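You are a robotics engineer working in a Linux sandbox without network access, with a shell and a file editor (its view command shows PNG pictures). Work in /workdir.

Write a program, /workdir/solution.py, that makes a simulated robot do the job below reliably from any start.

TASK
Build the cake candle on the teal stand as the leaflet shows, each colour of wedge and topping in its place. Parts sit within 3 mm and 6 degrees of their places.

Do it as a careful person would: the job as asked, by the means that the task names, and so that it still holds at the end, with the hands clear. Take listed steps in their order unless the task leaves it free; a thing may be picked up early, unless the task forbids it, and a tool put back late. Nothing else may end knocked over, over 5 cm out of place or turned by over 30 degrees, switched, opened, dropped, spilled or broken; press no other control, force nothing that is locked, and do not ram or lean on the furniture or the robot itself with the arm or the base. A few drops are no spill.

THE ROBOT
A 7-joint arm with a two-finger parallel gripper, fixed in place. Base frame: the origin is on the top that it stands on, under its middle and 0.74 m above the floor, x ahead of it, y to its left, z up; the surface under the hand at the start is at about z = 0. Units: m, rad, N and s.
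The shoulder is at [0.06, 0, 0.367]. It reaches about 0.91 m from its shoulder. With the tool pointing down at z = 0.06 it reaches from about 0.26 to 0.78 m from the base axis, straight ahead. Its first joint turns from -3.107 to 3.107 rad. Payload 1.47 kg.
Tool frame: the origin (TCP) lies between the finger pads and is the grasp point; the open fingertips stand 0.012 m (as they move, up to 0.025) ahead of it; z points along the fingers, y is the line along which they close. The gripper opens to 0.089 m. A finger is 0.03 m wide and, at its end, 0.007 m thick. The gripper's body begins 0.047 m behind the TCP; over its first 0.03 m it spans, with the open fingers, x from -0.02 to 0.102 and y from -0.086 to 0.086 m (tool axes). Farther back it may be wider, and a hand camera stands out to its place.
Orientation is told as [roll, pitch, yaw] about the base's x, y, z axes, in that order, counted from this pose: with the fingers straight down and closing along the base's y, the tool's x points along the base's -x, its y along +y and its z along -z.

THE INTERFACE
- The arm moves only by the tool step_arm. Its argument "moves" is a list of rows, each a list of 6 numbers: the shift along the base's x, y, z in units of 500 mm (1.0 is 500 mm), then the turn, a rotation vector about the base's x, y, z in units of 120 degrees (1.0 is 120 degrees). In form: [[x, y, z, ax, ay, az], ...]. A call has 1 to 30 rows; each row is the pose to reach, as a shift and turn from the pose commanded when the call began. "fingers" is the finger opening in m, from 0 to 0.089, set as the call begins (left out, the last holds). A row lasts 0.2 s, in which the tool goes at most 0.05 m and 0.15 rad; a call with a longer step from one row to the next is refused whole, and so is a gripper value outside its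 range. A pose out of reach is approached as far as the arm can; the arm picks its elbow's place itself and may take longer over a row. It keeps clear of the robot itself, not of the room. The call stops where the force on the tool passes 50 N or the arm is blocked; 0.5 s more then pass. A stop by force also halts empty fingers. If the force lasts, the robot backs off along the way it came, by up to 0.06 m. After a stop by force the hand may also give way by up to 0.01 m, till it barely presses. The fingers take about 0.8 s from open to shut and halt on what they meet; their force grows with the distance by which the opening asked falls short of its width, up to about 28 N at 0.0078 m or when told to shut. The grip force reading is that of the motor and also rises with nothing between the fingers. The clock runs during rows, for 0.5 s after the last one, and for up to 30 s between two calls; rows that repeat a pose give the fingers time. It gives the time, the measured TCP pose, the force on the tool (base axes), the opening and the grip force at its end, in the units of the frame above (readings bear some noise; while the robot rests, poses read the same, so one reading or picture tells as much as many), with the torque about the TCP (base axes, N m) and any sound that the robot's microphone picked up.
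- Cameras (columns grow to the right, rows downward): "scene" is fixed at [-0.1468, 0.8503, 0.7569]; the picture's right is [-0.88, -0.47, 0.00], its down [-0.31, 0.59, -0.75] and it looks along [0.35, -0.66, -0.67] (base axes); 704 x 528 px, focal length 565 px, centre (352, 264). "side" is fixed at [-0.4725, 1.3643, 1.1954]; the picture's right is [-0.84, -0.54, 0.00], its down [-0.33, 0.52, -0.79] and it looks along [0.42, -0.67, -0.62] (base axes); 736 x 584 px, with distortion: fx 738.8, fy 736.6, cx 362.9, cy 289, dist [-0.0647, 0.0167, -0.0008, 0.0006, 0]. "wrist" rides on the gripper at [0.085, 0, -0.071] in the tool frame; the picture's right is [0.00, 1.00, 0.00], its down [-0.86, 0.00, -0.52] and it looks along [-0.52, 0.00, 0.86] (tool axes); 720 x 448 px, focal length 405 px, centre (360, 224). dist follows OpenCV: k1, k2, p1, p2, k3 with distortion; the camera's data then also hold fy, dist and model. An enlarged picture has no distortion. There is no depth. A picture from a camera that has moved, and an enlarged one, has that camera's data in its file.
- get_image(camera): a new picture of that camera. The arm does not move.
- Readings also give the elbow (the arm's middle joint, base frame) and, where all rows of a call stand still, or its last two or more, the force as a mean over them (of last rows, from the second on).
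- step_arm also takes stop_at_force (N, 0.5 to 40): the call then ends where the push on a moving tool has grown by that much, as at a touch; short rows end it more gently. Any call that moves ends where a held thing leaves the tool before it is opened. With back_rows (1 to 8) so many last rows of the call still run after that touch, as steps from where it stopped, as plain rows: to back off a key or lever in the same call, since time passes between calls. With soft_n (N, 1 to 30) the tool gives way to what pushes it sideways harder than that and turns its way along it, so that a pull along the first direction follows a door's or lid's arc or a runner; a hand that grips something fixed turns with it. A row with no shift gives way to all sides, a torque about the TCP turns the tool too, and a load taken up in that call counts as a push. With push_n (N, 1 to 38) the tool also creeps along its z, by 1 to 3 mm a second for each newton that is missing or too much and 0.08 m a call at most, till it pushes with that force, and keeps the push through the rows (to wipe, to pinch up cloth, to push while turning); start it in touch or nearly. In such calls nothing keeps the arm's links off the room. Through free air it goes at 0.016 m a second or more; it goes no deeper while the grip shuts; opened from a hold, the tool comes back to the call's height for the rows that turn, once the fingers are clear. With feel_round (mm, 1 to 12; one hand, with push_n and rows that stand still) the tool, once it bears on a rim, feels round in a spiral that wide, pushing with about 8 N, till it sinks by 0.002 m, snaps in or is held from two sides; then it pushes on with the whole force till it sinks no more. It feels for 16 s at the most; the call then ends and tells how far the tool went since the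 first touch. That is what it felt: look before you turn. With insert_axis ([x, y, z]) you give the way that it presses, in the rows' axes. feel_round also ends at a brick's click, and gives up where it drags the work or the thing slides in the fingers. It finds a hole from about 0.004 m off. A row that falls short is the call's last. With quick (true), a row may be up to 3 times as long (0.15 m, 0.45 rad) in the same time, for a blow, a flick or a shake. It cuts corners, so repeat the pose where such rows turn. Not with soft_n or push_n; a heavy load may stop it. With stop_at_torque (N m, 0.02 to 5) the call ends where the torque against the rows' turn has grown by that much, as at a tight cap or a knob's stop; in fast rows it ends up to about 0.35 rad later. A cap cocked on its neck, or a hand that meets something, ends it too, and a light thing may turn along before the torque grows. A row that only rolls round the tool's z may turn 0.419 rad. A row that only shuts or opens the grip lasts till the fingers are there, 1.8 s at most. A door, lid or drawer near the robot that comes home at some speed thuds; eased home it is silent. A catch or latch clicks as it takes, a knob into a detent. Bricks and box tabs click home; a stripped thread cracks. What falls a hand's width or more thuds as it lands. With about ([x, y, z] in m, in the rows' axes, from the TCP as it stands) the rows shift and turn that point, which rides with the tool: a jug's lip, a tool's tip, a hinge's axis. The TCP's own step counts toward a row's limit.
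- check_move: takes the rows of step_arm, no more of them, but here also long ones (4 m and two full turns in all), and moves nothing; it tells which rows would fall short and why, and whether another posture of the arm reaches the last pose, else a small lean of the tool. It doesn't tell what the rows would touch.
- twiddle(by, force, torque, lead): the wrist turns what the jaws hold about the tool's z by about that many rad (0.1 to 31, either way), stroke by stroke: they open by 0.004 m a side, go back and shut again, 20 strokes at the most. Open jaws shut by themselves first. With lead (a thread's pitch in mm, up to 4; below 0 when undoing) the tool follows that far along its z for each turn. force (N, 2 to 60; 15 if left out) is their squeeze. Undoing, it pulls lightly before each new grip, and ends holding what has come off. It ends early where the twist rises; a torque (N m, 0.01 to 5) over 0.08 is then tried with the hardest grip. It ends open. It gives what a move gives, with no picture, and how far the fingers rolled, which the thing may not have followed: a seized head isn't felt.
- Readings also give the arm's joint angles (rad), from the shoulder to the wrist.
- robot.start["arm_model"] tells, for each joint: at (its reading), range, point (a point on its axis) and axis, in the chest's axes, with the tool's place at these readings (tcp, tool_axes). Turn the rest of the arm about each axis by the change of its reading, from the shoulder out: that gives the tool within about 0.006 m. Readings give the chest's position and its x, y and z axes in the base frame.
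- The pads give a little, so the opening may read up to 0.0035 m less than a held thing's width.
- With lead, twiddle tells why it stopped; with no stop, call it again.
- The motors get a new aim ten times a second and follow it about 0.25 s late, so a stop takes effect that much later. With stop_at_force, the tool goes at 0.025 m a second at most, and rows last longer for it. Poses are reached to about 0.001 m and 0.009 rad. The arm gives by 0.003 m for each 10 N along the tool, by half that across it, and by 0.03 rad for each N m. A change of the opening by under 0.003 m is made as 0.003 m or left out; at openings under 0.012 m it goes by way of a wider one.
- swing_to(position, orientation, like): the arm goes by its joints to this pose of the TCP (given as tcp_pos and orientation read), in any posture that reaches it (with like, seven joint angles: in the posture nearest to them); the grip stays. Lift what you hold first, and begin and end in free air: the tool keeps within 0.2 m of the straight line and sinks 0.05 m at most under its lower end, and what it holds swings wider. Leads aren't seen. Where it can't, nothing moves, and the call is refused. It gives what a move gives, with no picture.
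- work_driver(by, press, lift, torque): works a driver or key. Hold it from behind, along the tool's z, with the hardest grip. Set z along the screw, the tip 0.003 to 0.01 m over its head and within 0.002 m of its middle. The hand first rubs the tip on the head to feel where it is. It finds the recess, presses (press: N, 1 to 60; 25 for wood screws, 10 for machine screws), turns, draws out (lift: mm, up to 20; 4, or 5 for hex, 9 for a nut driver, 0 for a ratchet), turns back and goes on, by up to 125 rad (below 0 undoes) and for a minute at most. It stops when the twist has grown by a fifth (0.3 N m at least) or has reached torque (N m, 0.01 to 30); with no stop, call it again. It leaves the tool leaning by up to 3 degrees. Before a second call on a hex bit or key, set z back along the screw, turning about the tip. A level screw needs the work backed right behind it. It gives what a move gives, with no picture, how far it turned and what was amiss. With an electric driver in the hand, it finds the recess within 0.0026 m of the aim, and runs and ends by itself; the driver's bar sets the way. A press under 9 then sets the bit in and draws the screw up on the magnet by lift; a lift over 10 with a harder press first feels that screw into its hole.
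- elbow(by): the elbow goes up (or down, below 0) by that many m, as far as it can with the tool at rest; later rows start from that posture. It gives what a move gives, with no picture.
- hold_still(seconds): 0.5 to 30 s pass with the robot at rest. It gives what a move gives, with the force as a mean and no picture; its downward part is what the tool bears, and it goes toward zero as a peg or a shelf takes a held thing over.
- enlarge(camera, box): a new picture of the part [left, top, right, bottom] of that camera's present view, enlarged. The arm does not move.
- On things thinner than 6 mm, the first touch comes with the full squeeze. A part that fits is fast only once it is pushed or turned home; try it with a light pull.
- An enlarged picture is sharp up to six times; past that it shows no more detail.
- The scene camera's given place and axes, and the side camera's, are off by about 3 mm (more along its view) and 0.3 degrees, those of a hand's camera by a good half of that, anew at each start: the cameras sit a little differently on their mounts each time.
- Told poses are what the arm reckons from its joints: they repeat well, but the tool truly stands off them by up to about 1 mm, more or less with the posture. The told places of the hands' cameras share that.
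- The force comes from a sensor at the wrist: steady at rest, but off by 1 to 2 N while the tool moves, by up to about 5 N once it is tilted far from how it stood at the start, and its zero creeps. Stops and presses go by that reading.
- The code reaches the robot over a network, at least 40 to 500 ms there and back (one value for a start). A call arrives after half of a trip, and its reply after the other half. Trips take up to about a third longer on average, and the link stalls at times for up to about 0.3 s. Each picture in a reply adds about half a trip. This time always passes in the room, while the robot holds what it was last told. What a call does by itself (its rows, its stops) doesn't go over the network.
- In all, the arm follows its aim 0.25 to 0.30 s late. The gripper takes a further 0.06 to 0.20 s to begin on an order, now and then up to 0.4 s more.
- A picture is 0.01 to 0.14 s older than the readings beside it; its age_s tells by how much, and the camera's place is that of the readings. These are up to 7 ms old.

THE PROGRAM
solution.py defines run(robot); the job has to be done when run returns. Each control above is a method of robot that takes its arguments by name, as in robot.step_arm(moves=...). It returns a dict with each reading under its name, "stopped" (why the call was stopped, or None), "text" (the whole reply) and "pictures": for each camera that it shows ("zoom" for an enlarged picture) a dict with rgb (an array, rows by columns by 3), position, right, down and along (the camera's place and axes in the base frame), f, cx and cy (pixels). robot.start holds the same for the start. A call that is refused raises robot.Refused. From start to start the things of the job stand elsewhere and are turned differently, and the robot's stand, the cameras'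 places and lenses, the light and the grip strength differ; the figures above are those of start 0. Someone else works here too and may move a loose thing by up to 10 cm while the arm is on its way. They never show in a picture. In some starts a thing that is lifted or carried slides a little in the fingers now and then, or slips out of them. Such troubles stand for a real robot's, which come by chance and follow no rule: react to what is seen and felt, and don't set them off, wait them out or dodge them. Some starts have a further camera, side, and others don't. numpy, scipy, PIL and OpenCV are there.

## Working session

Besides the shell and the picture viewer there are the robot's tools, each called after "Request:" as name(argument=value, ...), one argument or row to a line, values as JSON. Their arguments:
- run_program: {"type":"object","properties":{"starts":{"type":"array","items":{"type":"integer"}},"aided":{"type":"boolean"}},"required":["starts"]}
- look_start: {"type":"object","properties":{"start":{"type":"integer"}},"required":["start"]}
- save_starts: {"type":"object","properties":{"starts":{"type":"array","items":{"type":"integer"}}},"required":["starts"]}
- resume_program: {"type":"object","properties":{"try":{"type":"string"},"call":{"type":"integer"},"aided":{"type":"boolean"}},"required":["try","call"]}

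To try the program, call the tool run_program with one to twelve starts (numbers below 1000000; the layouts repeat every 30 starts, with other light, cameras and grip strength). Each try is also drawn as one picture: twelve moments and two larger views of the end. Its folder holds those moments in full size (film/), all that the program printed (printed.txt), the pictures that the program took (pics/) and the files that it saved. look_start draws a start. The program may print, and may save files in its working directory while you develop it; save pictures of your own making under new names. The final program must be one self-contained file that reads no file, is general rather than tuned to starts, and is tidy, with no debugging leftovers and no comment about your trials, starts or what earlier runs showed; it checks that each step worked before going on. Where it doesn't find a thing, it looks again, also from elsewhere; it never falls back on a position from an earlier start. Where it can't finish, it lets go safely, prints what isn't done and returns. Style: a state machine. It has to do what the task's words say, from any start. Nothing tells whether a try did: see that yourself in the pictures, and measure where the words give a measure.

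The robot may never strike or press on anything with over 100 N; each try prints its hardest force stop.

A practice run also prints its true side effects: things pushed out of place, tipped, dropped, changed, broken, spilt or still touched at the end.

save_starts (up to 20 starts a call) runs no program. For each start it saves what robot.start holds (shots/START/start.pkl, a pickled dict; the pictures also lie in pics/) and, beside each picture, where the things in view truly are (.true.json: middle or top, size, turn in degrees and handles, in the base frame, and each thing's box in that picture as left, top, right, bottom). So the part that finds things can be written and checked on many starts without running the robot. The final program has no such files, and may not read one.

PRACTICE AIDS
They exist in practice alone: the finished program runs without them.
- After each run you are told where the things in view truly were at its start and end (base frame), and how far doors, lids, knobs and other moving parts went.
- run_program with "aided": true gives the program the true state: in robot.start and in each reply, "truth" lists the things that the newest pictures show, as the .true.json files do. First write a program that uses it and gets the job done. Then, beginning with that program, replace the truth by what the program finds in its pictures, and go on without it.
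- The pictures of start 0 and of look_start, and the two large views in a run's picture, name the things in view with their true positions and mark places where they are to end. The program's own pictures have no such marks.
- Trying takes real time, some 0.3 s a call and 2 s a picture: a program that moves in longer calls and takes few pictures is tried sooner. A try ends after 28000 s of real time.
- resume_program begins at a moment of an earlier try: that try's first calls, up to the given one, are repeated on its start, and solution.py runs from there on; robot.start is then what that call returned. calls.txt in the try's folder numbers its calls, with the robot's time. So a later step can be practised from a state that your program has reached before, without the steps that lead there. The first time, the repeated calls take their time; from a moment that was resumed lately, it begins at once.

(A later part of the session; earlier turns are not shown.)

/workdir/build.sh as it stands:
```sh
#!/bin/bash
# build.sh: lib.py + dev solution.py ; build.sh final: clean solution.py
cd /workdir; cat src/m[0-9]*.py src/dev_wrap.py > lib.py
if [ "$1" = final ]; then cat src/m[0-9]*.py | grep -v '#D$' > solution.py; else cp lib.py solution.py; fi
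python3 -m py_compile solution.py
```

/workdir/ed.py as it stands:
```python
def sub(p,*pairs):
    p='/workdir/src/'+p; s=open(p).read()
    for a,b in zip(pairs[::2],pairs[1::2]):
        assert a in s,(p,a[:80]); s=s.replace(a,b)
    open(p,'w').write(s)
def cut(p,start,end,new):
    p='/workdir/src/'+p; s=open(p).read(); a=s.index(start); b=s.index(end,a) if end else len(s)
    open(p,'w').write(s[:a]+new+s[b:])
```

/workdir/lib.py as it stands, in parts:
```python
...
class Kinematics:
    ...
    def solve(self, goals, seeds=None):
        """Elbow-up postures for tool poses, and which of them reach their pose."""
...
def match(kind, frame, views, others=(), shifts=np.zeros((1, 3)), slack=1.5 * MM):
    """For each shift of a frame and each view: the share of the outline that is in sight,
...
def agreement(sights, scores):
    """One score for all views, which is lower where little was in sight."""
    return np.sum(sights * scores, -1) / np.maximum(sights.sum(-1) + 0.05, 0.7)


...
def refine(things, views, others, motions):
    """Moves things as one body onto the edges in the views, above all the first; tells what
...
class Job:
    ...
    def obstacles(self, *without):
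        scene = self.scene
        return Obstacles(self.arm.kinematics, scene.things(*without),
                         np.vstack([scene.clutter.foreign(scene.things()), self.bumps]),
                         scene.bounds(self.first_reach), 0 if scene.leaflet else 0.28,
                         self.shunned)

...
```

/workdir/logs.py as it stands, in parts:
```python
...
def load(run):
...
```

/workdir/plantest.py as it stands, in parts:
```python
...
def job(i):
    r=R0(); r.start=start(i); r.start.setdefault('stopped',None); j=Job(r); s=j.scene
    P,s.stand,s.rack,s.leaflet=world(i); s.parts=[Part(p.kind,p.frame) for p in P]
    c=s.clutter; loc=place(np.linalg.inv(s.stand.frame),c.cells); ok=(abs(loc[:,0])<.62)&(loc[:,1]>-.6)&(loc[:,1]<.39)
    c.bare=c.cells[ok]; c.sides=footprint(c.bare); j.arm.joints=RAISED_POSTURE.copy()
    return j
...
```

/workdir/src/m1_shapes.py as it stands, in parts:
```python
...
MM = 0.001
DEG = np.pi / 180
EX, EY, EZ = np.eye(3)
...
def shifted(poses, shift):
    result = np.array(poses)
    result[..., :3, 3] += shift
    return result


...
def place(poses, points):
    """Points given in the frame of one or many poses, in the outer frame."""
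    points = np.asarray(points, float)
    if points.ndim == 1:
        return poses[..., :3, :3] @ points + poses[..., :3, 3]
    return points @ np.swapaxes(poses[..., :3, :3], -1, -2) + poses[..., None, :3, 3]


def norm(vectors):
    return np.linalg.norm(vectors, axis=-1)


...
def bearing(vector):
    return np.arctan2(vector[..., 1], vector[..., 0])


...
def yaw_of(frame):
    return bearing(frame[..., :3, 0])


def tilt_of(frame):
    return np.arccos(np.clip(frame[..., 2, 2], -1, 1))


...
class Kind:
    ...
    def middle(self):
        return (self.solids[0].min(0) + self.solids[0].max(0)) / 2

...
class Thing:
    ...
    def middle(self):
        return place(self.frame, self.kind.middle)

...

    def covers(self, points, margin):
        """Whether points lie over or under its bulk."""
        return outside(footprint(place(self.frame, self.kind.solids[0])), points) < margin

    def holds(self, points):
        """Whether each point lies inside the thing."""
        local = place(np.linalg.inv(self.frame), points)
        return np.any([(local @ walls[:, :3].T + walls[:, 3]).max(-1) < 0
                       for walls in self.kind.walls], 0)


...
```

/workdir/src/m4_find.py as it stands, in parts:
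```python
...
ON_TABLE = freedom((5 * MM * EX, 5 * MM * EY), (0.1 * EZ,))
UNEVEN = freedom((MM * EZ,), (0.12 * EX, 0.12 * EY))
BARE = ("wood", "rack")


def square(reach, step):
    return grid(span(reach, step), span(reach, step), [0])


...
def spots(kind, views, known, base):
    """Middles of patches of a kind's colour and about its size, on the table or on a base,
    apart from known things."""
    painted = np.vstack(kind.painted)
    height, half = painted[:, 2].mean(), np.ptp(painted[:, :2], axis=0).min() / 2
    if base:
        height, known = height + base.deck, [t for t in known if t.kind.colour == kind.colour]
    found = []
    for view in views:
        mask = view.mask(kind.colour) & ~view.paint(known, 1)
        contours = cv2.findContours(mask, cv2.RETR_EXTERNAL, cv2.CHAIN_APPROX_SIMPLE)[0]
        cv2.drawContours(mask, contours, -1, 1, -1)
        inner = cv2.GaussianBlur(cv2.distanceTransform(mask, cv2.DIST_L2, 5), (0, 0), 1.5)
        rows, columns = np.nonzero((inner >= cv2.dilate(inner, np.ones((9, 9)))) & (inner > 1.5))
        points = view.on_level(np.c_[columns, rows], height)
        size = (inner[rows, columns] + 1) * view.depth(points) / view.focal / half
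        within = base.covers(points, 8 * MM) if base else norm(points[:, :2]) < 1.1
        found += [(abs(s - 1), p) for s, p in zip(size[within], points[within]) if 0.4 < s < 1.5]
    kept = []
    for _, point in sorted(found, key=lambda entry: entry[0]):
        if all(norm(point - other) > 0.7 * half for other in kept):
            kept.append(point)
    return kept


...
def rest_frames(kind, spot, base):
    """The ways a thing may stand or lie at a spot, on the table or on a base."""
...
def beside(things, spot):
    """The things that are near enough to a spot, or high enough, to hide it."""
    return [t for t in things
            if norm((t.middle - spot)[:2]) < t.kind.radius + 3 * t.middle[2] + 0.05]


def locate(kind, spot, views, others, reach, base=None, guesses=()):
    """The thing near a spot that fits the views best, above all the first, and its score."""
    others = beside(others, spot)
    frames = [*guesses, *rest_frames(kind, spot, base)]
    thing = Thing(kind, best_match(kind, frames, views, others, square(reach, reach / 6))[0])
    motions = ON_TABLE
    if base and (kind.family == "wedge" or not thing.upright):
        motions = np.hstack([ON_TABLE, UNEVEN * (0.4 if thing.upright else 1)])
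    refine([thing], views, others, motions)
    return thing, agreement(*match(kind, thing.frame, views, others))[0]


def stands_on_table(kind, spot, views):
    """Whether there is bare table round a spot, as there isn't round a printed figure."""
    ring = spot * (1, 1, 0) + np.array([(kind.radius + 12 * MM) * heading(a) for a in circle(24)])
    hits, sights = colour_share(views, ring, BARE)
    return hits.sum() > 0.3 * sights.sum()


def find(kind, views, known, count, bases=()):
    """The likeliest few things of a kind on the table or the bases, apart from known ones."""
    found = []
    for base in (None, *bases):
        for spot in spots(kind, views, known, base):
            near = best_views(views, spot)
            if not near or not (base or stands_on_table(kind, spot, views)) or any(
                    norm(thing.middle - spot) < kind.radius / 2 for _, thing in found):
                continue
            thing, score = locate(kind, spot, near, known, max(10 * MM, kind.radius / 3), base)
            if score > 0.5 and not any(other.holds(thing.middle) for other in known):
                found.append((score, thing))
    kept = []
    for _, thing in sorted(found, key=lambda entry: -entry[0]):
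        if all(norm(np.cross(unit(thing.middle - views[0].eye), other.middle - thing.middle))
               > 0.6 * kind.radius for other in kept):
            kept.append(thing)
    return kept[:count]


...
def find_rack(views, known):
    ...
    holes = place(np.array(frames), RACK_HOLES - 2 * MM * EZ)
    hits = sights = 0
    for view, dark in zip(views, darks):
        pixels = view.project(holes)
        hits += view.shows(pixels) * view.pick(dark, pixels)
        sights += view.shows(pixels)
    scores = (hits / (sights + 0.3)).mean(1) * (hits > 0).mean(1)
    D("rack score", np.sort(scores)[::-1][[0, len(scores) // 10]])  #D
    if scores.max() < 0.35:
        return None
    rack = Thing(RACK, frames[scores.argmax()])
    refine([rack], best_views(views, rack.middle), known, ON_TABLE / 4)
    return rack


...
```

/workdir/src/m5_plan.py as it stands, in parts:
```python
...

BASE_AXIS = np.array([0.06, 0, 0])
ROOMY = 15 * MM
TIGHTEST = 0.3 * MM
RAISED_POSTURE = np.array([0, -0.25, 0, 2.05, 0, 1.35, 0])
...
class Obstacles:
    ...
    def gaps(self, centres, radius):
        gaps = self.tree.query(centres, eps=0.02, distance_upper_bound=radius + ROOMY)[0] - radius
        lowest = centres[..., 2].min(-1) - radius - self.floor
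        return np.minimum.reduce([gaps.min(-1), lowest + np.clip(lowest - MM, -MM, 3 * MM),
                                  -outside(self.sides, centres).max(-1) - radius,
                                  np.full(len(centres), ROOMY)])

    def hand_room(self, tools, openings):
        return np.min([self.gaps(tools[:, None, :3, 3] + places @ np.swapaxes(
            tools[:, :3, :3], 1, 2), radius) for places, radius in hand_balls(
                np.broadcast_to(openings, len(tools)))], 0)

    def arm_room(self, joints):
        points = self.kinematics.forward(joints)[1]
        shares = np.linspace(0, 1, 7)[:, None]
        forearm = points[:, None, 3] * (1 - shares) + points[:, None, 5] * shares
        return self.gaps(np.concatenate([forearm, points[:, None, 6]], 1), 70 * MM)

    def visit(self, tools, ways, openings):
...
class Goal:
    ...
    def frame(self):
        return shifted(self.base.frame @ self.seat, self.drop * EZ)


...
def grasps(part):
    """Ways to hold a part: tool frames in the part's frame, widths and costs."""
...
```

```bash
cd /workdir && python3 - <<'E'
from ed import *
cut('m4_find.py','def locate(kind, spot','def stands_on_table','''def locate(kind, spot, views, others, reach, base=None, guess=None):
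    """The thing near a spot that fits the views best, above all the first; its score, and its
    lead over the best that lies otherwise.  Without a guess, it is sought less thoroughly."""
    others = beside(others, spot)
    frames = ([] if guess is None else [guess]) + rest_frames(kind, spot, base)
    shifts = square(reach, reach / 6)
    scores = np.array([agreement(*match(kind, frame, views, others, shifts)) for frame in frames])
    favours = np.zeros(len(frames))
    favours[0] = 0.1 * (guess is not None and base is not None and tilt_of(guess) < 10 * DEG)
    tried, fits = [], []
    for k in np.argsort(-scores.max(1) - favours, kind="stable"):
        thing = Thing(kind, shifted(frames[k], shifts[scores[k] > scores[k].max() - 0.02].mean(0)))
        if not all(thing.differs(other) for other in tried):
            continue
        tried.append(Thing(kind, thing.frame))
        motions = ON_TABLE
        if base and (kind.family == "wedge" or not thing.upright):
            motions = np.hstack([ON_TABLE, UNEVEN * (0.4 if thing.upright else 1)])
        quality = refine([thing], views, others, motions)
        sights, close = match(kind, thing.frame, views, others, square(1.2 * MM, 0.4 * MM), 1.1 * MM)
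        fits.append(((quality + agreement(sights.max(0), close.max(0))) / 2 + favours[k], thing))
        if len(fits) == (1 if guess is None or kind.family != "topping" else 8):
            break
    merit, best = max(fits, key=lambda fit: fit[0])
    lead = min((merit - other for other, thing in fits if thing.differs(best)), default=1)
    return best, agreement(*match(kind, best.frame, views, others))[0], lead


''')
sub('m4_find.py','''            thing, score = locate(kind, spot, near, known, max(10 * MM, kind.radius / 3), base)
            if score > 0.5 and not any(other.holds(thing.middle) for other in known):
                found.append((score, thing))''','''            thing, score, _ = locate(kind, spot, near, known, max(10 * MM, kind.radius / 3), base)
            if score > 0.5 and not any(other.holds(thing.middle) for other in known):
                found.append((score - 0.15 * bool(base), thing))''',
'''else norm(points[:, :2]) < 1.1''','''else norm(points - BASE_AXIS) < REACH''',
'''    if scores.max() < 0.35:''','''    if scores.max() < 0.5:''',
'''BARE = ("wood", "rack")
''','''BARE = ("wood", "rack")
BASE_AXIS = np.array([0.06, 0, 0])
REACH = 0.93
''')
sub('m5_plan.py','''BASE_AXIS = np.array([0.06, 0, 0])
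''','')
sub('m1_shapes.py','''    def covers(self, points, margin):''','''    def differs(self, other):
        """Whether another thing is tilted otherwise or lies at another height."""
        return (self.frame[:3, 2] @ other.frame[:3, 2] < np.cos(25 * DEG)
                or abs(self.middle[2] - other.middle[2]) > 5 * MM)

    def covers(self, points, margin):''')
E
python3 - <<'E'
import pickle,glob,numpy as np
np.set_printoptions(precision=2,suppress=True,linewidth=200)
for r in sorted(glob.glob('/workdir/runs/011*')):
    L=pickle.load(open(r+'/log.pkl','rb')); last=L[0][2]
    for n,(name,kw,rep) in enumerate(L):
        if isinstance(rep,str): print(r[-2:],n,'from',np.array(last['tcp_pos']),np.array(last['joint angles']),'to',np.array(kw.get('position')),np.array(kw.get('like')))
        elif 'tcp_pos' in rep:
            if rep.get('stopped') and 'block' in rep['stopped']: print('   BLOCK',n,np.array(rep['tcp_pos']),np.array(rep['joint angles']),rep['elbow'])
            last=rep
E
```

```text
61 186 from [0.19 0.79 0.14] [ 1.49  1.25 -0.04  0.8  -0.48  0.72 -2.14] to [0.27 0.63 0.15] [ 1.21  0.74 -0.    1.57  0.3   0.64 -0.53]
61 869 from [0.1  0.43 0.06] [ 1.65  0.69  0.01  1.94 -0.49  1.02  0.56] to [0.06 0.41 0.07] [ 1.84  1.12 -0.04  1.31 -0.37  1.79  2.84]
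61 894 from [0.07 0.39 0.1 ] [1.54 0.23 0.06 2.65 0.49 0.1  2.18] to [0.29 0.47 0.19] [ 1.35  0.32 -0.04  2.55  0.54 -0.52 -0.18]
61 1028 from [0.14 0.51 0.1 ] [ 1.56  0.95 -0.01  1.31 -0.29  1.5   1.09] to [-0.    0.46  0.07] [ 1.97  1.4  -0.05  0.8  -0.41  2.03  2.74]
   BLOCK 1031 [0.04 0.48 0.07] [ 1.92  1.27 -0.16  0.96 -0.28  1.86  2.24] [-0.0332, 0.28, 0.4029]
61 1176 from [0.43 0.32 0.11] [ 0.82  0.4  -0.09  2.21 -0.06  0.49  0.45] to [0.42 0.26 0.09] [ 0.2   0.82  0.06  1.77  0.71  1.39 -2.69]
61 1203 from [0.39 0.27 0.11] [ 0.79  0.27 -0.06  2.43 -0.44  0.42 -1.49] to [0.4  0.25 0.09] [ 0.25  0.68  0.03  2.68 -0.63 -0.95 -0.2 ]
61 1338 from [0.38 0.17 0.11] [ 0.41  0.11  0.08  2.69 -2.16  0.33  2.62] to [0.4  0.27 0.09] [ 0.85  0.43 -0.05  2.24 -0.61  0.67 -0.78]
65 187 from [ 0.33 -0.27  0.15] [-0.72  0.14 -0.03  2.43 -0.13  0.72 -0.45] to [ 0.46 -0.04  0.21] [-0.38 -0.01 -0.    2.97 -0.57 -0.61  0.15]
65 213 from [ 0.49 -0.03  0.11] [-0.04  0.46 -0.01  2.09 -0.07  0.92 -0.13] to [0.38 0.16 0.26] [ 0.99  0.32 -0.02  2.11 -0.76  1.67  2.61]
65 239 from [ 0.47 -0.1   0.1 ] [-0.13  0.3  -0.11  2.52 -0.42  0.21 -2.18] to [0.37 0.1  0.19] [ 0.66 -0.21  0.03  2.79 -1.06  0.83  2.33]
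65 328 from [0.42 0.31 0.1 ] [ 0.74  0.47  0.02  2.14 -0.29  0.62 -0.96] to [0.48 0.32 0.07] [ 1.06  1.17 -0.09  1.25 -0.76  1.57  2.53]
66 86 from [0.1  0.78 0.11] [ 1.56  1.21 -0.01  0.85 -0.23  0.79 -2.5 ] to [0.19 0.66 0.14] [ 1.32  0.74  0.04  1.64  0.25  0.47 -0.23]
66 175 from [0.29 0.27 0.09] [ 0.8   0.21  0.02  2.58  0.28  0.48 -2.52] to [0.25 0.37 0.14] [0.52 0.46 0.05 2.44 1.53 1.22 0.26]
66 306 from [0.03 0.53 0.06] [ 1.84  0.82 -0.02  1.7  -0.64  1.01  0.56] to [0.05 0.57 0.07] [ 1.99  1.24 -0.1   1.11 -0.81  1.56  2.45]
   BLOCK 310 [0.05 0.57 0.07] [ 1.9   1.19  0.04  1.17 -0.9   1.55  2.28] [-0.0359, 0.2762, 0.4261]
66 977 from [0.08 0.57 0.1 ] [1.36 0.67 0.09 1.84 0.49 0.65 1.31] to [0.07 0.56 0.19] [ 1.8   0.52 -0.03  2.44  0.54 -0.8  -0.1 ]
78 24 from [ 0.13 -0.21  0.4 ] [-1.59 -0.99 -0.09  2.63  0.39  1.51 -0.8 ] to [ 0.13 -0.21  0.52] [-1.67 -0.86 -0.05  2.23  0.43  1.79 -0.74]
```

```bash
cd /workdir && python3 - <<'E'
from ed import *
sub('m5_plan.py','''        forearm = points[:, None, 3] * (1 - shares) + points[:, None, 5] * shares
        return self.gaps(np.concatenate([forearm, points[:, None, 6]], 1), 70 * MM)
''','''        upper, forearm = (points[:, None, k] * (1 - shares) + points[:, None, k + 2] * shares
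                          for k in (1, 3))
        return np.minimum(self.gaps(np.concatenate([forearm, points[:, None, 6]], 1), 70 * MM),
                          norm(upper[..., :2] - MAST).min(1) - 105 * MM)
''','''ROOMY = 15 * MM
''','''MAST = np.array([-0.1, 0.17])
ROOMY = 15 * MM
''')
E
./build.sh; python3 - <<'E'
from plantest import *
j=job(18); s=j.scene; p=[p for p in s.parts if p.middle[0]>.85][0]
print(place(np.linalg.inv(s.leaflet.frame),p.middle), yaw_of(p.frame)/DEG, yaw_of(s.leaflet.frame)/DEG)
s.parts=[x for x in s.parts if x is p or x.kind.family!='wedge']
O=j.obstacles(p); F,W,C=grasps(p); T=p.frame@F
q,g=j.arm.kinematics.solve(T); q2,g2=j.arm.kinematics.solve(shifted(T,.065*EZ),q); q3,g3=j.arm.kinematics.solve(shifted(T,-.065*T[:,:3,2]),q)
h=O.hand_room(T,W+.007); a=O.arm_room(q)
print(len(T),g.sum(),(g&g2).sum(),(g&g3).sum(),(h>.0003).sum(),(g&(h>.0003)).sum(),(g&(h>.0003)&(a>0)).sum())
for k in np.flatnonzero(g)[::12]: print('lean%.0f w%.0f'%(180-tilt_of(T[k])/DEG,W[k]*1e3),'dir %.0f'%(bearing(T[k,:3,2])/DEG),'hand %.1f arm %.1f'%(h[k]*1e3,a[k]*1e3),g2[k],q[k].round(2))
E
```

```text
[0.28038398 0.03135547 0.02      ] 88.0 -45.00000000000001
880 84 64 64 185 0 0
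lean32 w48 dir -2 hand -9.3 arm 15.0 True [-0.3   1.6   0.04  0.46  0.2   0.55  2.72]
lean60 w48 dir -2 hand -25.3 arm 5.4 False [-0.61  1.69  0.69  0.83 -0.56 -0.2   2.78]
lean45 w48 dir -2 hand -10.9 arm 15.0 True [-0.31  1.54  0.14  0.68  0.49  0.19 -0.77]
lean60 w48 dir -2 hand -11.1 arm 5.1 True [-0.59  1.73  0.75  0.79 -0.48 -0.18 -0.5 ]
lean45 w48 dir -2 hand -10.1 arm 15.0 True [-0.33  1.47  0.17  0.79  0.5   0.15  2.34]
lean60 w48 dir -2 hand -28.5 arm -2.0 False [-0.62  1.69  0.65  0.85 -0.64 -0.22  2.89]
lean45 w48 dir -2 hand -8.4 arm 15.0 True [-0.34  1.48  0.19  0.81  0.52  0.12 -0.86]
```

Request:
look_start(
  start=18,
)

```text
clock: 0.0
tcp_pos: [0.2947, -0.2733, 0.2847]
orientation: [0.0, 0.0, 0.002]
wrist_force: [0.0, 0.0, 0.0]
ft_torque: [0.0, 0.0, 0.0]
opening: 0.0887
grasp_force: 0.1
joint angles: [-0.967, -0.319, 0.099, 2.491, 0.038, 0.969, 2.248]
elbow: [0.0399, 0.0381, 0.6619]
chest position: [-0.0001, 0.0, 0.3669]
chest axes: [[1.0, 0.0004, 0.0], [-0.0004, 1.0, 0.0], [0.0, 0.0, 1.0]]
pictures: runs/012_start18/pics/000_scene.png, runs/012_start18/pics/000_wrist.png, runs/012_start18/pics/000_side.png
```

```bash
cd /workdir && wc -l src/*.py && cat build.sh && cat src/m1_shapes.py src/m2_arm.py
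```

```text
    52 src/dev_wrap.py
   370 src/m1_shapes.py
   163 src/m2_arm.py
   320 src/m3_view.py
   278 src/m4_find.py
   334 src/m5_plan.py
   358 src/m6_scene.py
   427 src/m7_job.py
  2302 total
#!/bin/bash
# build.sh: lib.py + dev solution.py ; build.sh final: clean solution.py
cd /workdir; cat src/m[0-9]*.py src/dev_wrap.py > lib.py
if [ "$1" = final ]; then cat src/m[0-9]*.py | grep -v '#D$' > solution.py; else cp lib.py solution.py; fi
python3 -m py_compile solution.py
"""Build the wax cake candle on its stand.

The program is a state machine (class Job).  It finds the parts with the wrist
camera by fitting their shapes to the pictures, plans each transfer against a
model of the hand, the arm and the table, and looks at every part again before
it is gripped, before it is set down and after it is let go.
Lengths are metres, angles radians, poses 4 x 4 matrices in the base frame.
"""
import enum
import functools
import itertools
from dataclasses import dataclass, field

import cv2
import numpy as np
from scipy import ndimage
from scipy.linalg import block_diag
from scipy.spatial import ConvexHull, KDTree
from scipy.spatial.transform import Rotation

MM = 0.001
DEG = np.pi / 180
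EX, EY, EZ = np.eye(3)


# ---------------------------------------------------------------- geometry

def turn(vector):
    """Rotation matrices from rotation vectors."""
    return Rotation.from_rotvec(vector).as_matrix()


def turn_vector(matrix):
    return Rotation.from_matrix(matrix).as_rotvec()


def pose(position=(0, 0, 0), rotation=None):
    result = np.eye(4)
    result[:3, 3] = position
    if rotation is not None:
        result[:3, :3] = rotation
    return result


def flat_pose(x, y, z, yaw):
    return pose((x, y, z), turn(yaw * EZ))


def shifted(poses, shift):
    result = np.array(poses)
    result[..., :3, 3] += shift
    return result


def twist(frame, centre, motion):
    """A frame after a shift and a turn about a centre, six numbers in all."""
    rotation = turn(motion[3:])
    return pose(centre + motion[:3] - rotation @ centre, rotation) @ frame


def place(poses, points):
    """Points given in the frame of one or many poses, in the outer frame."""
    points = np.asarray(points, float)
    if points.ndim == 1:
        return poses[..., :3, :3] @ points + poses[..., :3, 3]
    return points @ np.swapaxes(poses[..., :3, :3], -1, -2) + poses[..., None, :3, 3]


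def norm(vectors):
    return np.linalg.norm(vectors, axis=-1)


def unit(vectors):
    return vectors / np.maximum(norm(vectors), 1e-12)[..., None]


def heading(angle):
    return np.array([np.cos(angle), np.sin(angle), 0.0])


def bearing(vector):
    return np.arctan2(vector[..., 1], vector[..., 0])


def wrap(angle, period=2 * np.pi):
    return (angle + period / 2) % period - period / 2


def yaw_of(frame):
    return bearing(frame[..., :3, 0])


def tilt_of(frame):
    return np.arccos(np.clip(frame[..., 2, 2], -1, 1))


def angle_between(first, second):
    """How far two frames are turned from each other."""
    return norm(turn_vector(first[:3, :3].T @ second[:3, :3]))


def swivel(start, end):
    """The smallest rotation that takes one direction to another."""
    axis = np.cross(start, end)
    return turn(unit(axis) * np.arctan2(norm(axis), start @ end))


def tipped(rotation, tilt):
    """A rotation after the shortest turn that brings its z to a tilt."""
    return turn((tilt - tilt_of(rotation)) * unit(np.cross(EZ, rotation[:, 2]))) @ rotation


def box(xs, ys, zs):
    """Corners of a box given in millimetres."""
    return np.array(list(itertools.product(xs, ys, zs)), float) * MM


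def prism(outline, low, high):
    """Corners of an upright prism given in millimetres."""
    return np.array([(x, y, z) for z in (low, high) for x, y in outline]) * MM


def lathe(profile, sides=20, centre=(0, 0)):
    """Corners of a turned shape from (height, radius) pairs in millimetres."""
    return np.array([(centre[0] + r * np.cos(a), centre[1] + r * np.sin(a), z)
                     for z, r in profile for a in circle(sides)]) * MM


def bands(outline, heights):
    """Points on level lines round an upright prism given in millimetres, each with the
    direction of its line and that of its face."""
    rows = []
    for start, end in itertools.pairwise(np.array([*outline, outline[0]])):
        along, count = unit(np.r_[end - start, 0]), max(int(norm(end - start) / 3), 1)
        facing = np.cross(along, EZ) * np.sign(np.cross(along, EZ)[:2] @ start)
        rows += [(np.r_[start + (end - start) * (k + 0.5) / count, z] * MM, along, facing)
                 for k in range(count) for z in heights]
    return np.array(rows)


def chunks(count, size):
    return [slice(start, start + size) for start in range(0, count, size)]


def grid(*axes):
    """All points whose coordinates come from the given lists."""
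    return np.stack(np.meshgrid(*axes, indexing="ij"), -1).reshape(-1, len(axes))


def span(reach, step):
    count = round(reach / step)
    return np.arange(-count, count + 1) * step


def circle(count):
    return np.arange(count) * 2 * np.pi / count


def footprint(points):
    """The sides of the smallest convex patch of table under the points."""
    return ConvexHull(points[:, :2]).equations


def outside(sides, points):
    """How far points lie outside the sides of a footprint."""
    return (points[..., :2] @ sides[:, :2].T + sides[:, 2]).max(-1)


def skin(corners, step):
    """Points about a step apart on the surface of a convex piece."""
    points = []
    for a, b, c in corners[ConvexHull(corners).simplices]:
        count = int(max(norm(a - b), norm(b - c), norm(c - a)) / step * 1.5) + 2
        shares = grid(*[np.linspace(0, 1, count)] * 2)
        points.append(a + shares[shares.sum(1) < 1.001] @ [b - a, c - a])
    points = np.vstack([corners] + points)
    return points[np.unique(np.round(points / step), axis=0, return_index=True)[1]]


# ---------------------------------------------------------------- the kit

@dataclass(eq=False)
class Kind:
    """A sort of thing.  Its frame has z up its axis and the origin at its foot."""
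    name: str
    family: str
    colour: str
    solids: list        # convex pieces that make up its bulk
    painted: list       # convex pieces, or flat faces, that show its colour
    holes: tuple = ()   # flat circles that show dark
    lines: np.ndarray = None    # bands that show on its sides
    rests: tuple = ()   # rotation vectors of the ways it can lie on a table
    turns: int = 1      # how many times a turn about its axis repeats it; 0 if round
    count: int = 1
    grain: float = 2 * MM
    deck: float = None  # the height at which other things can lie on it
    sockets: tuple = ()     # the mouths of its holes for pegs
    waist: tuple = None     # a topping's height and width where it is widest

    def corners(self):
        return np.vstack(self.solids)

    def middle(self):
        return (self.solids[0].min(0) + self.solids[0].max(0)) / 2

    def radius(self):
        return norm(self.corners - self.middle).max()

    def walls(self):
        return [np.unique(ConvexHull(s).equations.round(6), axis=0) for s in self.solids]

    def cloud(self):
        return np.vstack([skin(solid, self.grain) for solid in self.solids])

    def resting(self, spot, rotation, height=0.0):
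        """The frame in which it is turned so and lies with its middle over a spot."""
        origin = np.r_[spot[:2], 0] - rotation @ self.middle
        origin[2] = height - (self.corners @ rotation[2]).min()
        return pose(origin, rotation)

    def nested(self, socket, rotation):
        """The frame in which a topping is turned so and has its peg, or else its belly, in a hole."""
        rise = -(self.solids[0] @ rotation[2]).min()
        if tilt_of(rotation) < 55 * DEG:
            along = -(rise + SOCKET_CHAMFER) / rotation[2, 2]
        else:
            along, rise = self.waist[0] * MM, rise - SOCKET_CHAMFER
        return pose(socket + np.r_[-along * rotation[:2, 2], rise], rotation)

    def twin(self, frame, like):
        """Of the frames in which it looks as it does in one, the nearest to another."""
        rest = frame[:3, :3].T @ like[:3, :3]
        spin = np.arctan2(rest[1, 0] - rest[0, 1], rest[0, 0] + rest[1, 1])
        if self.turns:
            spin -= wrap(spin, 2 * np.pi / self.turns)
        return frame @ flat_pose(0, 0, 0, spin)


@dataclass(eq=False)
class Thing:
    kind: Kind
    frame: np.ndarray

    @property
    def middle(self):
        return place(self.frame, self.kind.middle)

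    @property
    def upright(self):
        return tilt_of(self.frame) < 25 * DEG

    @property
    def level(self):
        return place(self.frame, self.kind.corners)[:, 2].min()

    @property
    def deck(self):
        """The level at which things can lie on it, if they can."""
        return self.frame[2, 3] + self.kind.deck if self.kind.deck and self.upright else None

    @property
    def sockets(self):
        return [place(self.frame, socket) for socket in self.kind.sockets] if self.upright else []

    def differs(self, other):
        """Whether another thing is tilted otherwise or lies at another height."""
        return (self.frame[:3, 2] @ other.frame[:3, 2] < np.cos(25 * DEG)
                or abs(self.middle[2] - other.middle[2]) > 5 * MM)

    def covers(self, points, margin):
        """Whether points lie over or under its bulk."""
        return outside(footprint(place(self.frame, self.kind.solids[0])), points) < margin

    def holds(self, points):
        """Whether each point lies inside the thing."""
        local = place(np.linalg.inv(self.frame), points)
        return np.any([(local @ walls[:, :3].T + walls[:, 3]).max(-1) < 0
                       for walls in self.kind.walls], 0)


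def screened(eye, things, points):
    """Whether any of the things stands between an eye and each point."""
    hidden = np.zeros(len(points), bool)
    for thing in things:
        inverse = np.linalg.inv(thing.frame)
        start, ends = place(inverse, eye), place(inverse, points)
        near = norm(np.cross(unit(ends - start), thing.kind.middle - start)) < thing.kind.radius
        for walls in thing.kind.walls if near.any() else ():
            outside = walls[:, :3] @ start + walls[:, 3] - 0.7 * MM
            rate = (ends[near] - start) @ walls[:, :3].T + 1e-12
            enter = np.where(rate < 0, -outside / rate, 0).max(1)
            leave = np.where(rate > 0, -outside / rate, 1).min(1)
            hidden[near] |= enter < np.minimum(leave, 1 - 2 * MM / norm(ends[near] - start))
    return hidden


WEDGE_RADIUS = 46.8 * MM
WEDGE_OUTLINE = [(-23.8, -9.5), (-23.8, 9.5), (-22.0, 11.3)] + [
    (71 * np.cos(a) - 46.8, 71 * np.sin(a)) for a in np.linspace(27.6, -27.6, 9) * DEG
] + [(-22.0, -11.3)]
WEDGE_HOLE = np.array([6.0, 0, 40]) * MM
WEDGE_RESTS = (90 * DEG * heading(30 * DEG), -90 * DEG * heading(-30 * DEG),
               90 * DEG * EY, -90 * DEG * EY, 169.5 * DEG * EY)
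SOCKET_CHAMFER = 1.6 * MM
PEG_LENGTH = 8.9 * MM
PEG = lathe([(0, 2.5), (1, 3.4), (9.5, 3.4)], 12)
STRAWBERRY = lathe([(8.9, 7.5), (11, 10), (15, 11.3), (19, 11.3), (24.2, 10.4), (28.7, 8.3),
                    (32.2, 5.8), (34.4, 3), (35, 1)])
BLUEBERRY = lathe([(8.8, 5), (9.8, 7), (12, 8.8), (15, 9.9), (17.8, 10.2), (20.6, 9.9),
                   (23.6, 8.6), (26.4, 6), (27.4, 3.5)])
SWIRL = lathe([(8.8, 9.2), (12.6, 11.6), (19.6, 10.5), (24.6, 7.5), (29, 3.9), (33, 1)], 16)
CANDLE_SEAT = 68.3 * MM
PETALS = [lathe([(0, 7.5), (11.8, 7.5), (13, 6.3)], 14, 10 * heading(a)[:2]) for a in circle(6)]


def tilts(*degrees):
    return tuple(d * DEG * EY for d in degrees)


def wedge_kind(colour):
    return Kind(colour + " wedge", "wedge", colour,
                [prism(WEDGE_OUTLINE, 0, 40), lathe([(40, 1.2), (47, 1.2)], 6, (-14.5, 0))],
                [prism(0.985 * np.array(WEDGE_OUTLINE), 39.6, 39.6)],
                [lathe([(38.4, 4.2)], 16, (6, 0))],
                bands(WEDGE_OUTLINE, (0, 10.8, 15.8, 25.8, 29.3)), WEDGE_RESTS, count=2,
                deck=WEDGE_HOLE[2], sockets=[WEDGE_HOLE])


def topping_kind(name, colour, body, waist, rests):
    return Kind(name, "topping", colour, [body, PEG], [body, PEG], rests=rests, turns=0, count=2,
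                waist=waist)


KINDS = {kind.name: kind for kind in (
    wedge_kind("pink"), wedge_kind("brown"), wedge_kind("yellow"),
    Kind("candle", "candle", "white",
         [lathe([(0, 21), (68.3, 21)], 28), lathe([(68.3, 1.3), (90, 1.3)], 6)],
         [lathe([(68.3, 19.6)], 36)], (), bands([20.3 * heading(a)[:2] for a in circle(120)], (0,)),
         tilts(90), turns=0, deck=CANDLE_SEAT),
    topping_kind("strawberry", "red", STRAWBERRY, (18, 22.9), tilts(122)),
    topping_kind("blueberry", "blue", BLUEBERRY, (17.8, 20), tilts(82, 127)),
    topping_kind("cream swirl", "white", SWIRL, (15.5, 23.4), tilts(53, 93, 128)),
    Kind("flower", "flower", "purple", [np.vstack(PETALS)],
         PETALS + [lathe([(0, 12), (13, 12)], 6)], [lathe([(11.4, 2.5)], 12)], turns=6),
)}

STAND_FLOOR = 30 * MM
STAND = Kind("stand", "stand", "teal",
             [lathe([(25, 80), (36, 80)], 60), lathe([(0, 50), (25, 50)])],
             [lathe([(26, 77), (29, 80), (34, 80), (36, 78)], 72)], turns=0, grain=3 * MM,
             deck=STAND_FLOOR)
RACK_HOLES = np.array([(x, 0, 18) for x in range(-125, 126, 50)]) * MM
RACK_BAR = box((-150, 150), (-20, 20), (0, 18))
RACK = Kind("rack", "rack", "rack", [RACK_BAR], [RACK_BAR[1::2]],
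            [lathe([(-1.6, 4.2)], 16) + hole for hole in RACK_HOLES], turns=2, grain=3 * MM,
            deck=RACK_HOLES[0, 2], sockets=RACK_HOLES)
LEAFLET_FACE = np.array([(x, y, z) for x in (-210, 210) for y, z in ((0, 0), (141, 265))]) * MM
LEAFLET = Kind("leaflet", "leaflet", "white",
               [np.vstack([LEAFLET_FACE, box((-210, 210), (193,), (0,))])], [LEAFLET_FACE],
               grain=5 * MM)
WALL_BEHIND_LEAFLET = 0.19
ROBOT = Kind("robot", "robot", "black",
             [box((-140, 140), (-130, 213), (70, 100)), lathe([(0, 90), (70, 90)], 20, (60, 0)),
              lathe([(100, 68), (440, 68)], 16, (60, 0)),
              lathe([(100, 35), (900, 35)], 10, (-100, 170))], [], grain=6 * MM, deck=0.1)


# ---------------------------------------------------------------- the arm

TOOL_DOWN = np.diag([-1.0, 1.0, -1.0])
FULLY_OPEN = 0.089
CAMERA = pose((0.085, 0, -0.071), turn(-31.1 * DEG * EY) @ turn(90 * DEG * EZ))


def fingertip(opening):
    """How far the fingertips stand ahead of the TCP."""
    return np.sqrt(0.0547 ** 2 - ((opening - 0.017) / 2) ** 2) - 0.0292


def finger_kind(side):
    """One finger's rubber, plate and backing, from the middle of its tip's inner edge."""
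    pieces = []
    for half, end, corner, faces in ((13.9, -1.6, 1.5, (0.1, 2.1)), (15.7, -0.6, 3, (2.1, 7.3)),
                                     (8.5, -9.3, 3.5, (5, 13.7))):
        arc = [(half - corner * (1 - np.cos(a)), end - corner * (1 - np.sin(a)))
               for a in np.linspace(0, 90 * DEG, 4)] + [(half, -40)]
        pieces.append(np.array([(way * x, side * y, z) for x, z in arc for way in (1, -1)
                                for y in faces]) * MM)
    return Kind("finger", "finger", "black", pieces, pieces)


FINGERS = {side: finger_kind(side) for side in (1, -1)}


def fingers_at(tool, opening):
    return [Thing(kind, tool @ pose((0, side * opening / 2, fingertip(opening))))
            for side, kind in FINGERS.items()]


def links_at(tool, opening):
    """The knuckles and links behind the fingers, as the hand's camera sees them."""
    heel = np.array([0, opening / 2, fingertip(opening)])
    corners = np.vstack([heel + box((-11, 13), (5, 22), (-27, -48)),
                         box((-11, 13), (0, 12), (-40, -65)) + (42 * MM + 0.36 * opening) * EY])
    return [Thing(Kind("link", "finger", "black", [corners * (1, side, 1)], []), tool)
            for side in (1, -1)]


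class Kinematics:
    """Forward and inverse kinematics for many postures at once."""

    def __init__(self, start):
        model = start["arm_model"]
        chest = pose(start["chest position"], np.array(start["chest axes"]).T)
        self.at = np.array(model["at"])
        self.limits = np.array(model["range"])
        self.points = place(chest, model["point"])
        self.axes = unit(np.array(model["axis"]) @ chest[:3, :3].T)
        self.tool = chest @ pose(model["tcp"], np.array(model["tool_axes"]).T)
        self.shoulder = self.points[1]

    def forward(self, joints):
        """Tool poses, and a point and the direction of each joint's axis."""
        count = len(joints)
        link = np.tile(np.eye(4), (count, 1, 1))
        points, axes = np.empty((2, count, 7, 3))
        for j in range(7):
            points[:, j] = place(link, self.points[j])
            axes[:, j] = link[:, :3, :3] @ self.axes[j]
            spin = turn((joints[:, j, None] - self.at[j]) * self.axes[j])
            link[:, :3, :3] = link[:, :3, :3] @ spin
            link[:, :3, 3] = points[:, j] - link[:, :3, :3] @ self.points[j]
        return link @ self.tool, points, axes

    def solve(self, goals, seeds=None):
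        """Elbow-up postures for tool poses, and which of them reach their pose."""
        if seeds is None:
            joints = np.tile([0, 0.6, 0, 1.9, 0, 0.7, 0], (len(goals), 1))
            joints[:, 0] = bearing(place(goals, (0, 0, -0.25)) - self.shoulder)
            rest = np.swapaxes(self.forward(joints)[0][:, :3, :3], 1, 2) @ goals[:, :3, :3]
            joints[:, 6] = np.arctan2(rest[:, 1, 0] - rest[:, 0, 1], rest[:, 0, 0] + rest[:, 1, 1])
        else:
            joints = np.array(seeds)
        low, high = self.limits[:6].T + [[0.1], [-0.1]]
        low[3] = 0.45
        upright = np.array([0, 0, 1, 0, 0.15, 0, 0])
        for pull in [3e-3] * 6 + [3e-4] * 6 + [1e-5] * 4:
            tool, points, axes = self.forward(joints)
            error = np.hstack([goals[:, :3, 3] - tool[:, :3, 3], 0.3 * turn_vector(
                goals[:, :3, :3] @ np.swapaxes(tool[:, :3, :3], 1, 2))])
            slopes = np.concatenate([np.cross(axes, tool[:, None, :3, 3] - points), 0.3 * axes], 2)
            normal = slopes @ np.swapaxes(slopes, 1, 2) + np.diag(pull * (upright + 0.3))
            push = slopes @ error[..., None] - (pull * upright * joints)[..., None]
            step = np.linalg.solve(normal, push)[..., 0]
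            joints += step / np.maximum(np.abs(step).max(1, keepdims=True) / 0.5, 1)
            joints[:, :6] = np.clip(joints[:, :6], low, high)
        if seeds is None:
            joints[:, 6] = wrap(joints[:, 6])
        good = (norm(error) < 1.5 * MM) & (np.abs(joints[:, 6]) < self.limits[6, 1] - 0.15)
        return joints, good & (joints[:, 5] > -1.2) & (joints[:, 5] < 2.4)


class Arm:
    """Moves the robot and keeps its latest readings."""

    def __init__(self, robot):
        self.robot = robot
        self.kinematics = Kinematics(robot.start)
        self._read(robot.start)
        self.aim = self.tool.copy()

    def _read(self, reply):
        rotation = Rotation.from_euler("xyz", reply["orientation"]).as_matrix() @ TOOL_DOWN
        self.tool = pose(reply["tcp_pos"], rotation)
        self.joints = np.array(reply["joint angles"])
        self.opening = reply["opening"]
        self.stopped = reply["stopped"]
        self.bumped = "force" in (self.stopped or "") or "block" in (self.stopped or "")
        self.emptied = "left the tool" in (self.stopped or "")

    def _arrive(self, reply, goal):
        self._read(reply)
        arrived = not self.stopped and norm(self.tool[:3, 3] - goal[:3, 3]) < 4 * MM
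        self.aim = goal.copy() if arrived else self.tool.copy()
        return arrived

    def swing(self, goal, joints):
        """Go by the joints to a pose; tells whether the tool got there."""
        angles = Rotation.from_matrix(goal[:3, :3] @ TOOL_DOWN).as_euler("xyz")
        try:
            reply = self.robot.swing_to(position=goal[:3, 3].tolist(),
                                        orientation=angles.tolist(), like=joints.tolist())
        except self.robot.Refused:
            steps = int(np.abs(joints - self.joints).sum() / 0.05) + 2
            tools = [*self.kinematics.forward(np.linspace(self.joints, joints, steps)[1:])[0], goal]
            return all(self.follow(tools[chunk]) for chunk in chunks(len(tools), 20))
        return self._arrive(reply, goal)

    def follow(self, tools, **options):
        """Go through poses, one a row; tells whether the tool got to the last."""
        rows = [np.r_[(tool - self.aim)[:3, 3] / 0.5,
                      turn_vector(tool[:3, :3] @ self.aim[:3, :3].T) / (120 * DEG)].tolist()
                for tool in tools]
        try:
            return self._arrive(self.robot.step_arm(moves=rows, **options), tools[-1])
        except self.robot.Refused:
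            return False

    def slide(self, goal, speed=0.1, rests=0, **options):
        """Go straight to a pose; tells whether the tool got there."""
        motion = np.r_[(goal - self.aim)[:3, 3], turn_vector(goal[:3, :3] @ self.aim[:3, :3].T)]
        count = int(np.clip(np.ceil(max(norm(motion[:3]) / (0.2 * speed), norm(motion[3:]) / 0.1)),
                            1, 30 - rests))
        return self.follow([twist(self.aim, self.aim[:3, 3], motion * min(k / count, 1))
                            for k in range(1, count + rests + 1)], **options)

    def lower(self, goal, way, touch, beyond=0.0):
        """Come slowly down a way to a pose, or a little beyond, till the tool meets something;
        tells how far short of the pose it ended."""
        back = unit(way)
        halt = shifted(goal, 12 * MM * back)
        if self.slide(halt, 0.02, stop_at_force=touch):
            offset = halt @ np.linalg.inv(self.tool)
            self.slide(offset @ shifted(goal, -beyond * back), 0.006, stop_at_force=touch)
        return (self.tool - goal)[:3, 3] @ back

    def fingers(self, opening):
        return self.slide(self.aim, rests=2, fingers=float(np.clip(opening, 0, FULLY_OPEN)))
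```

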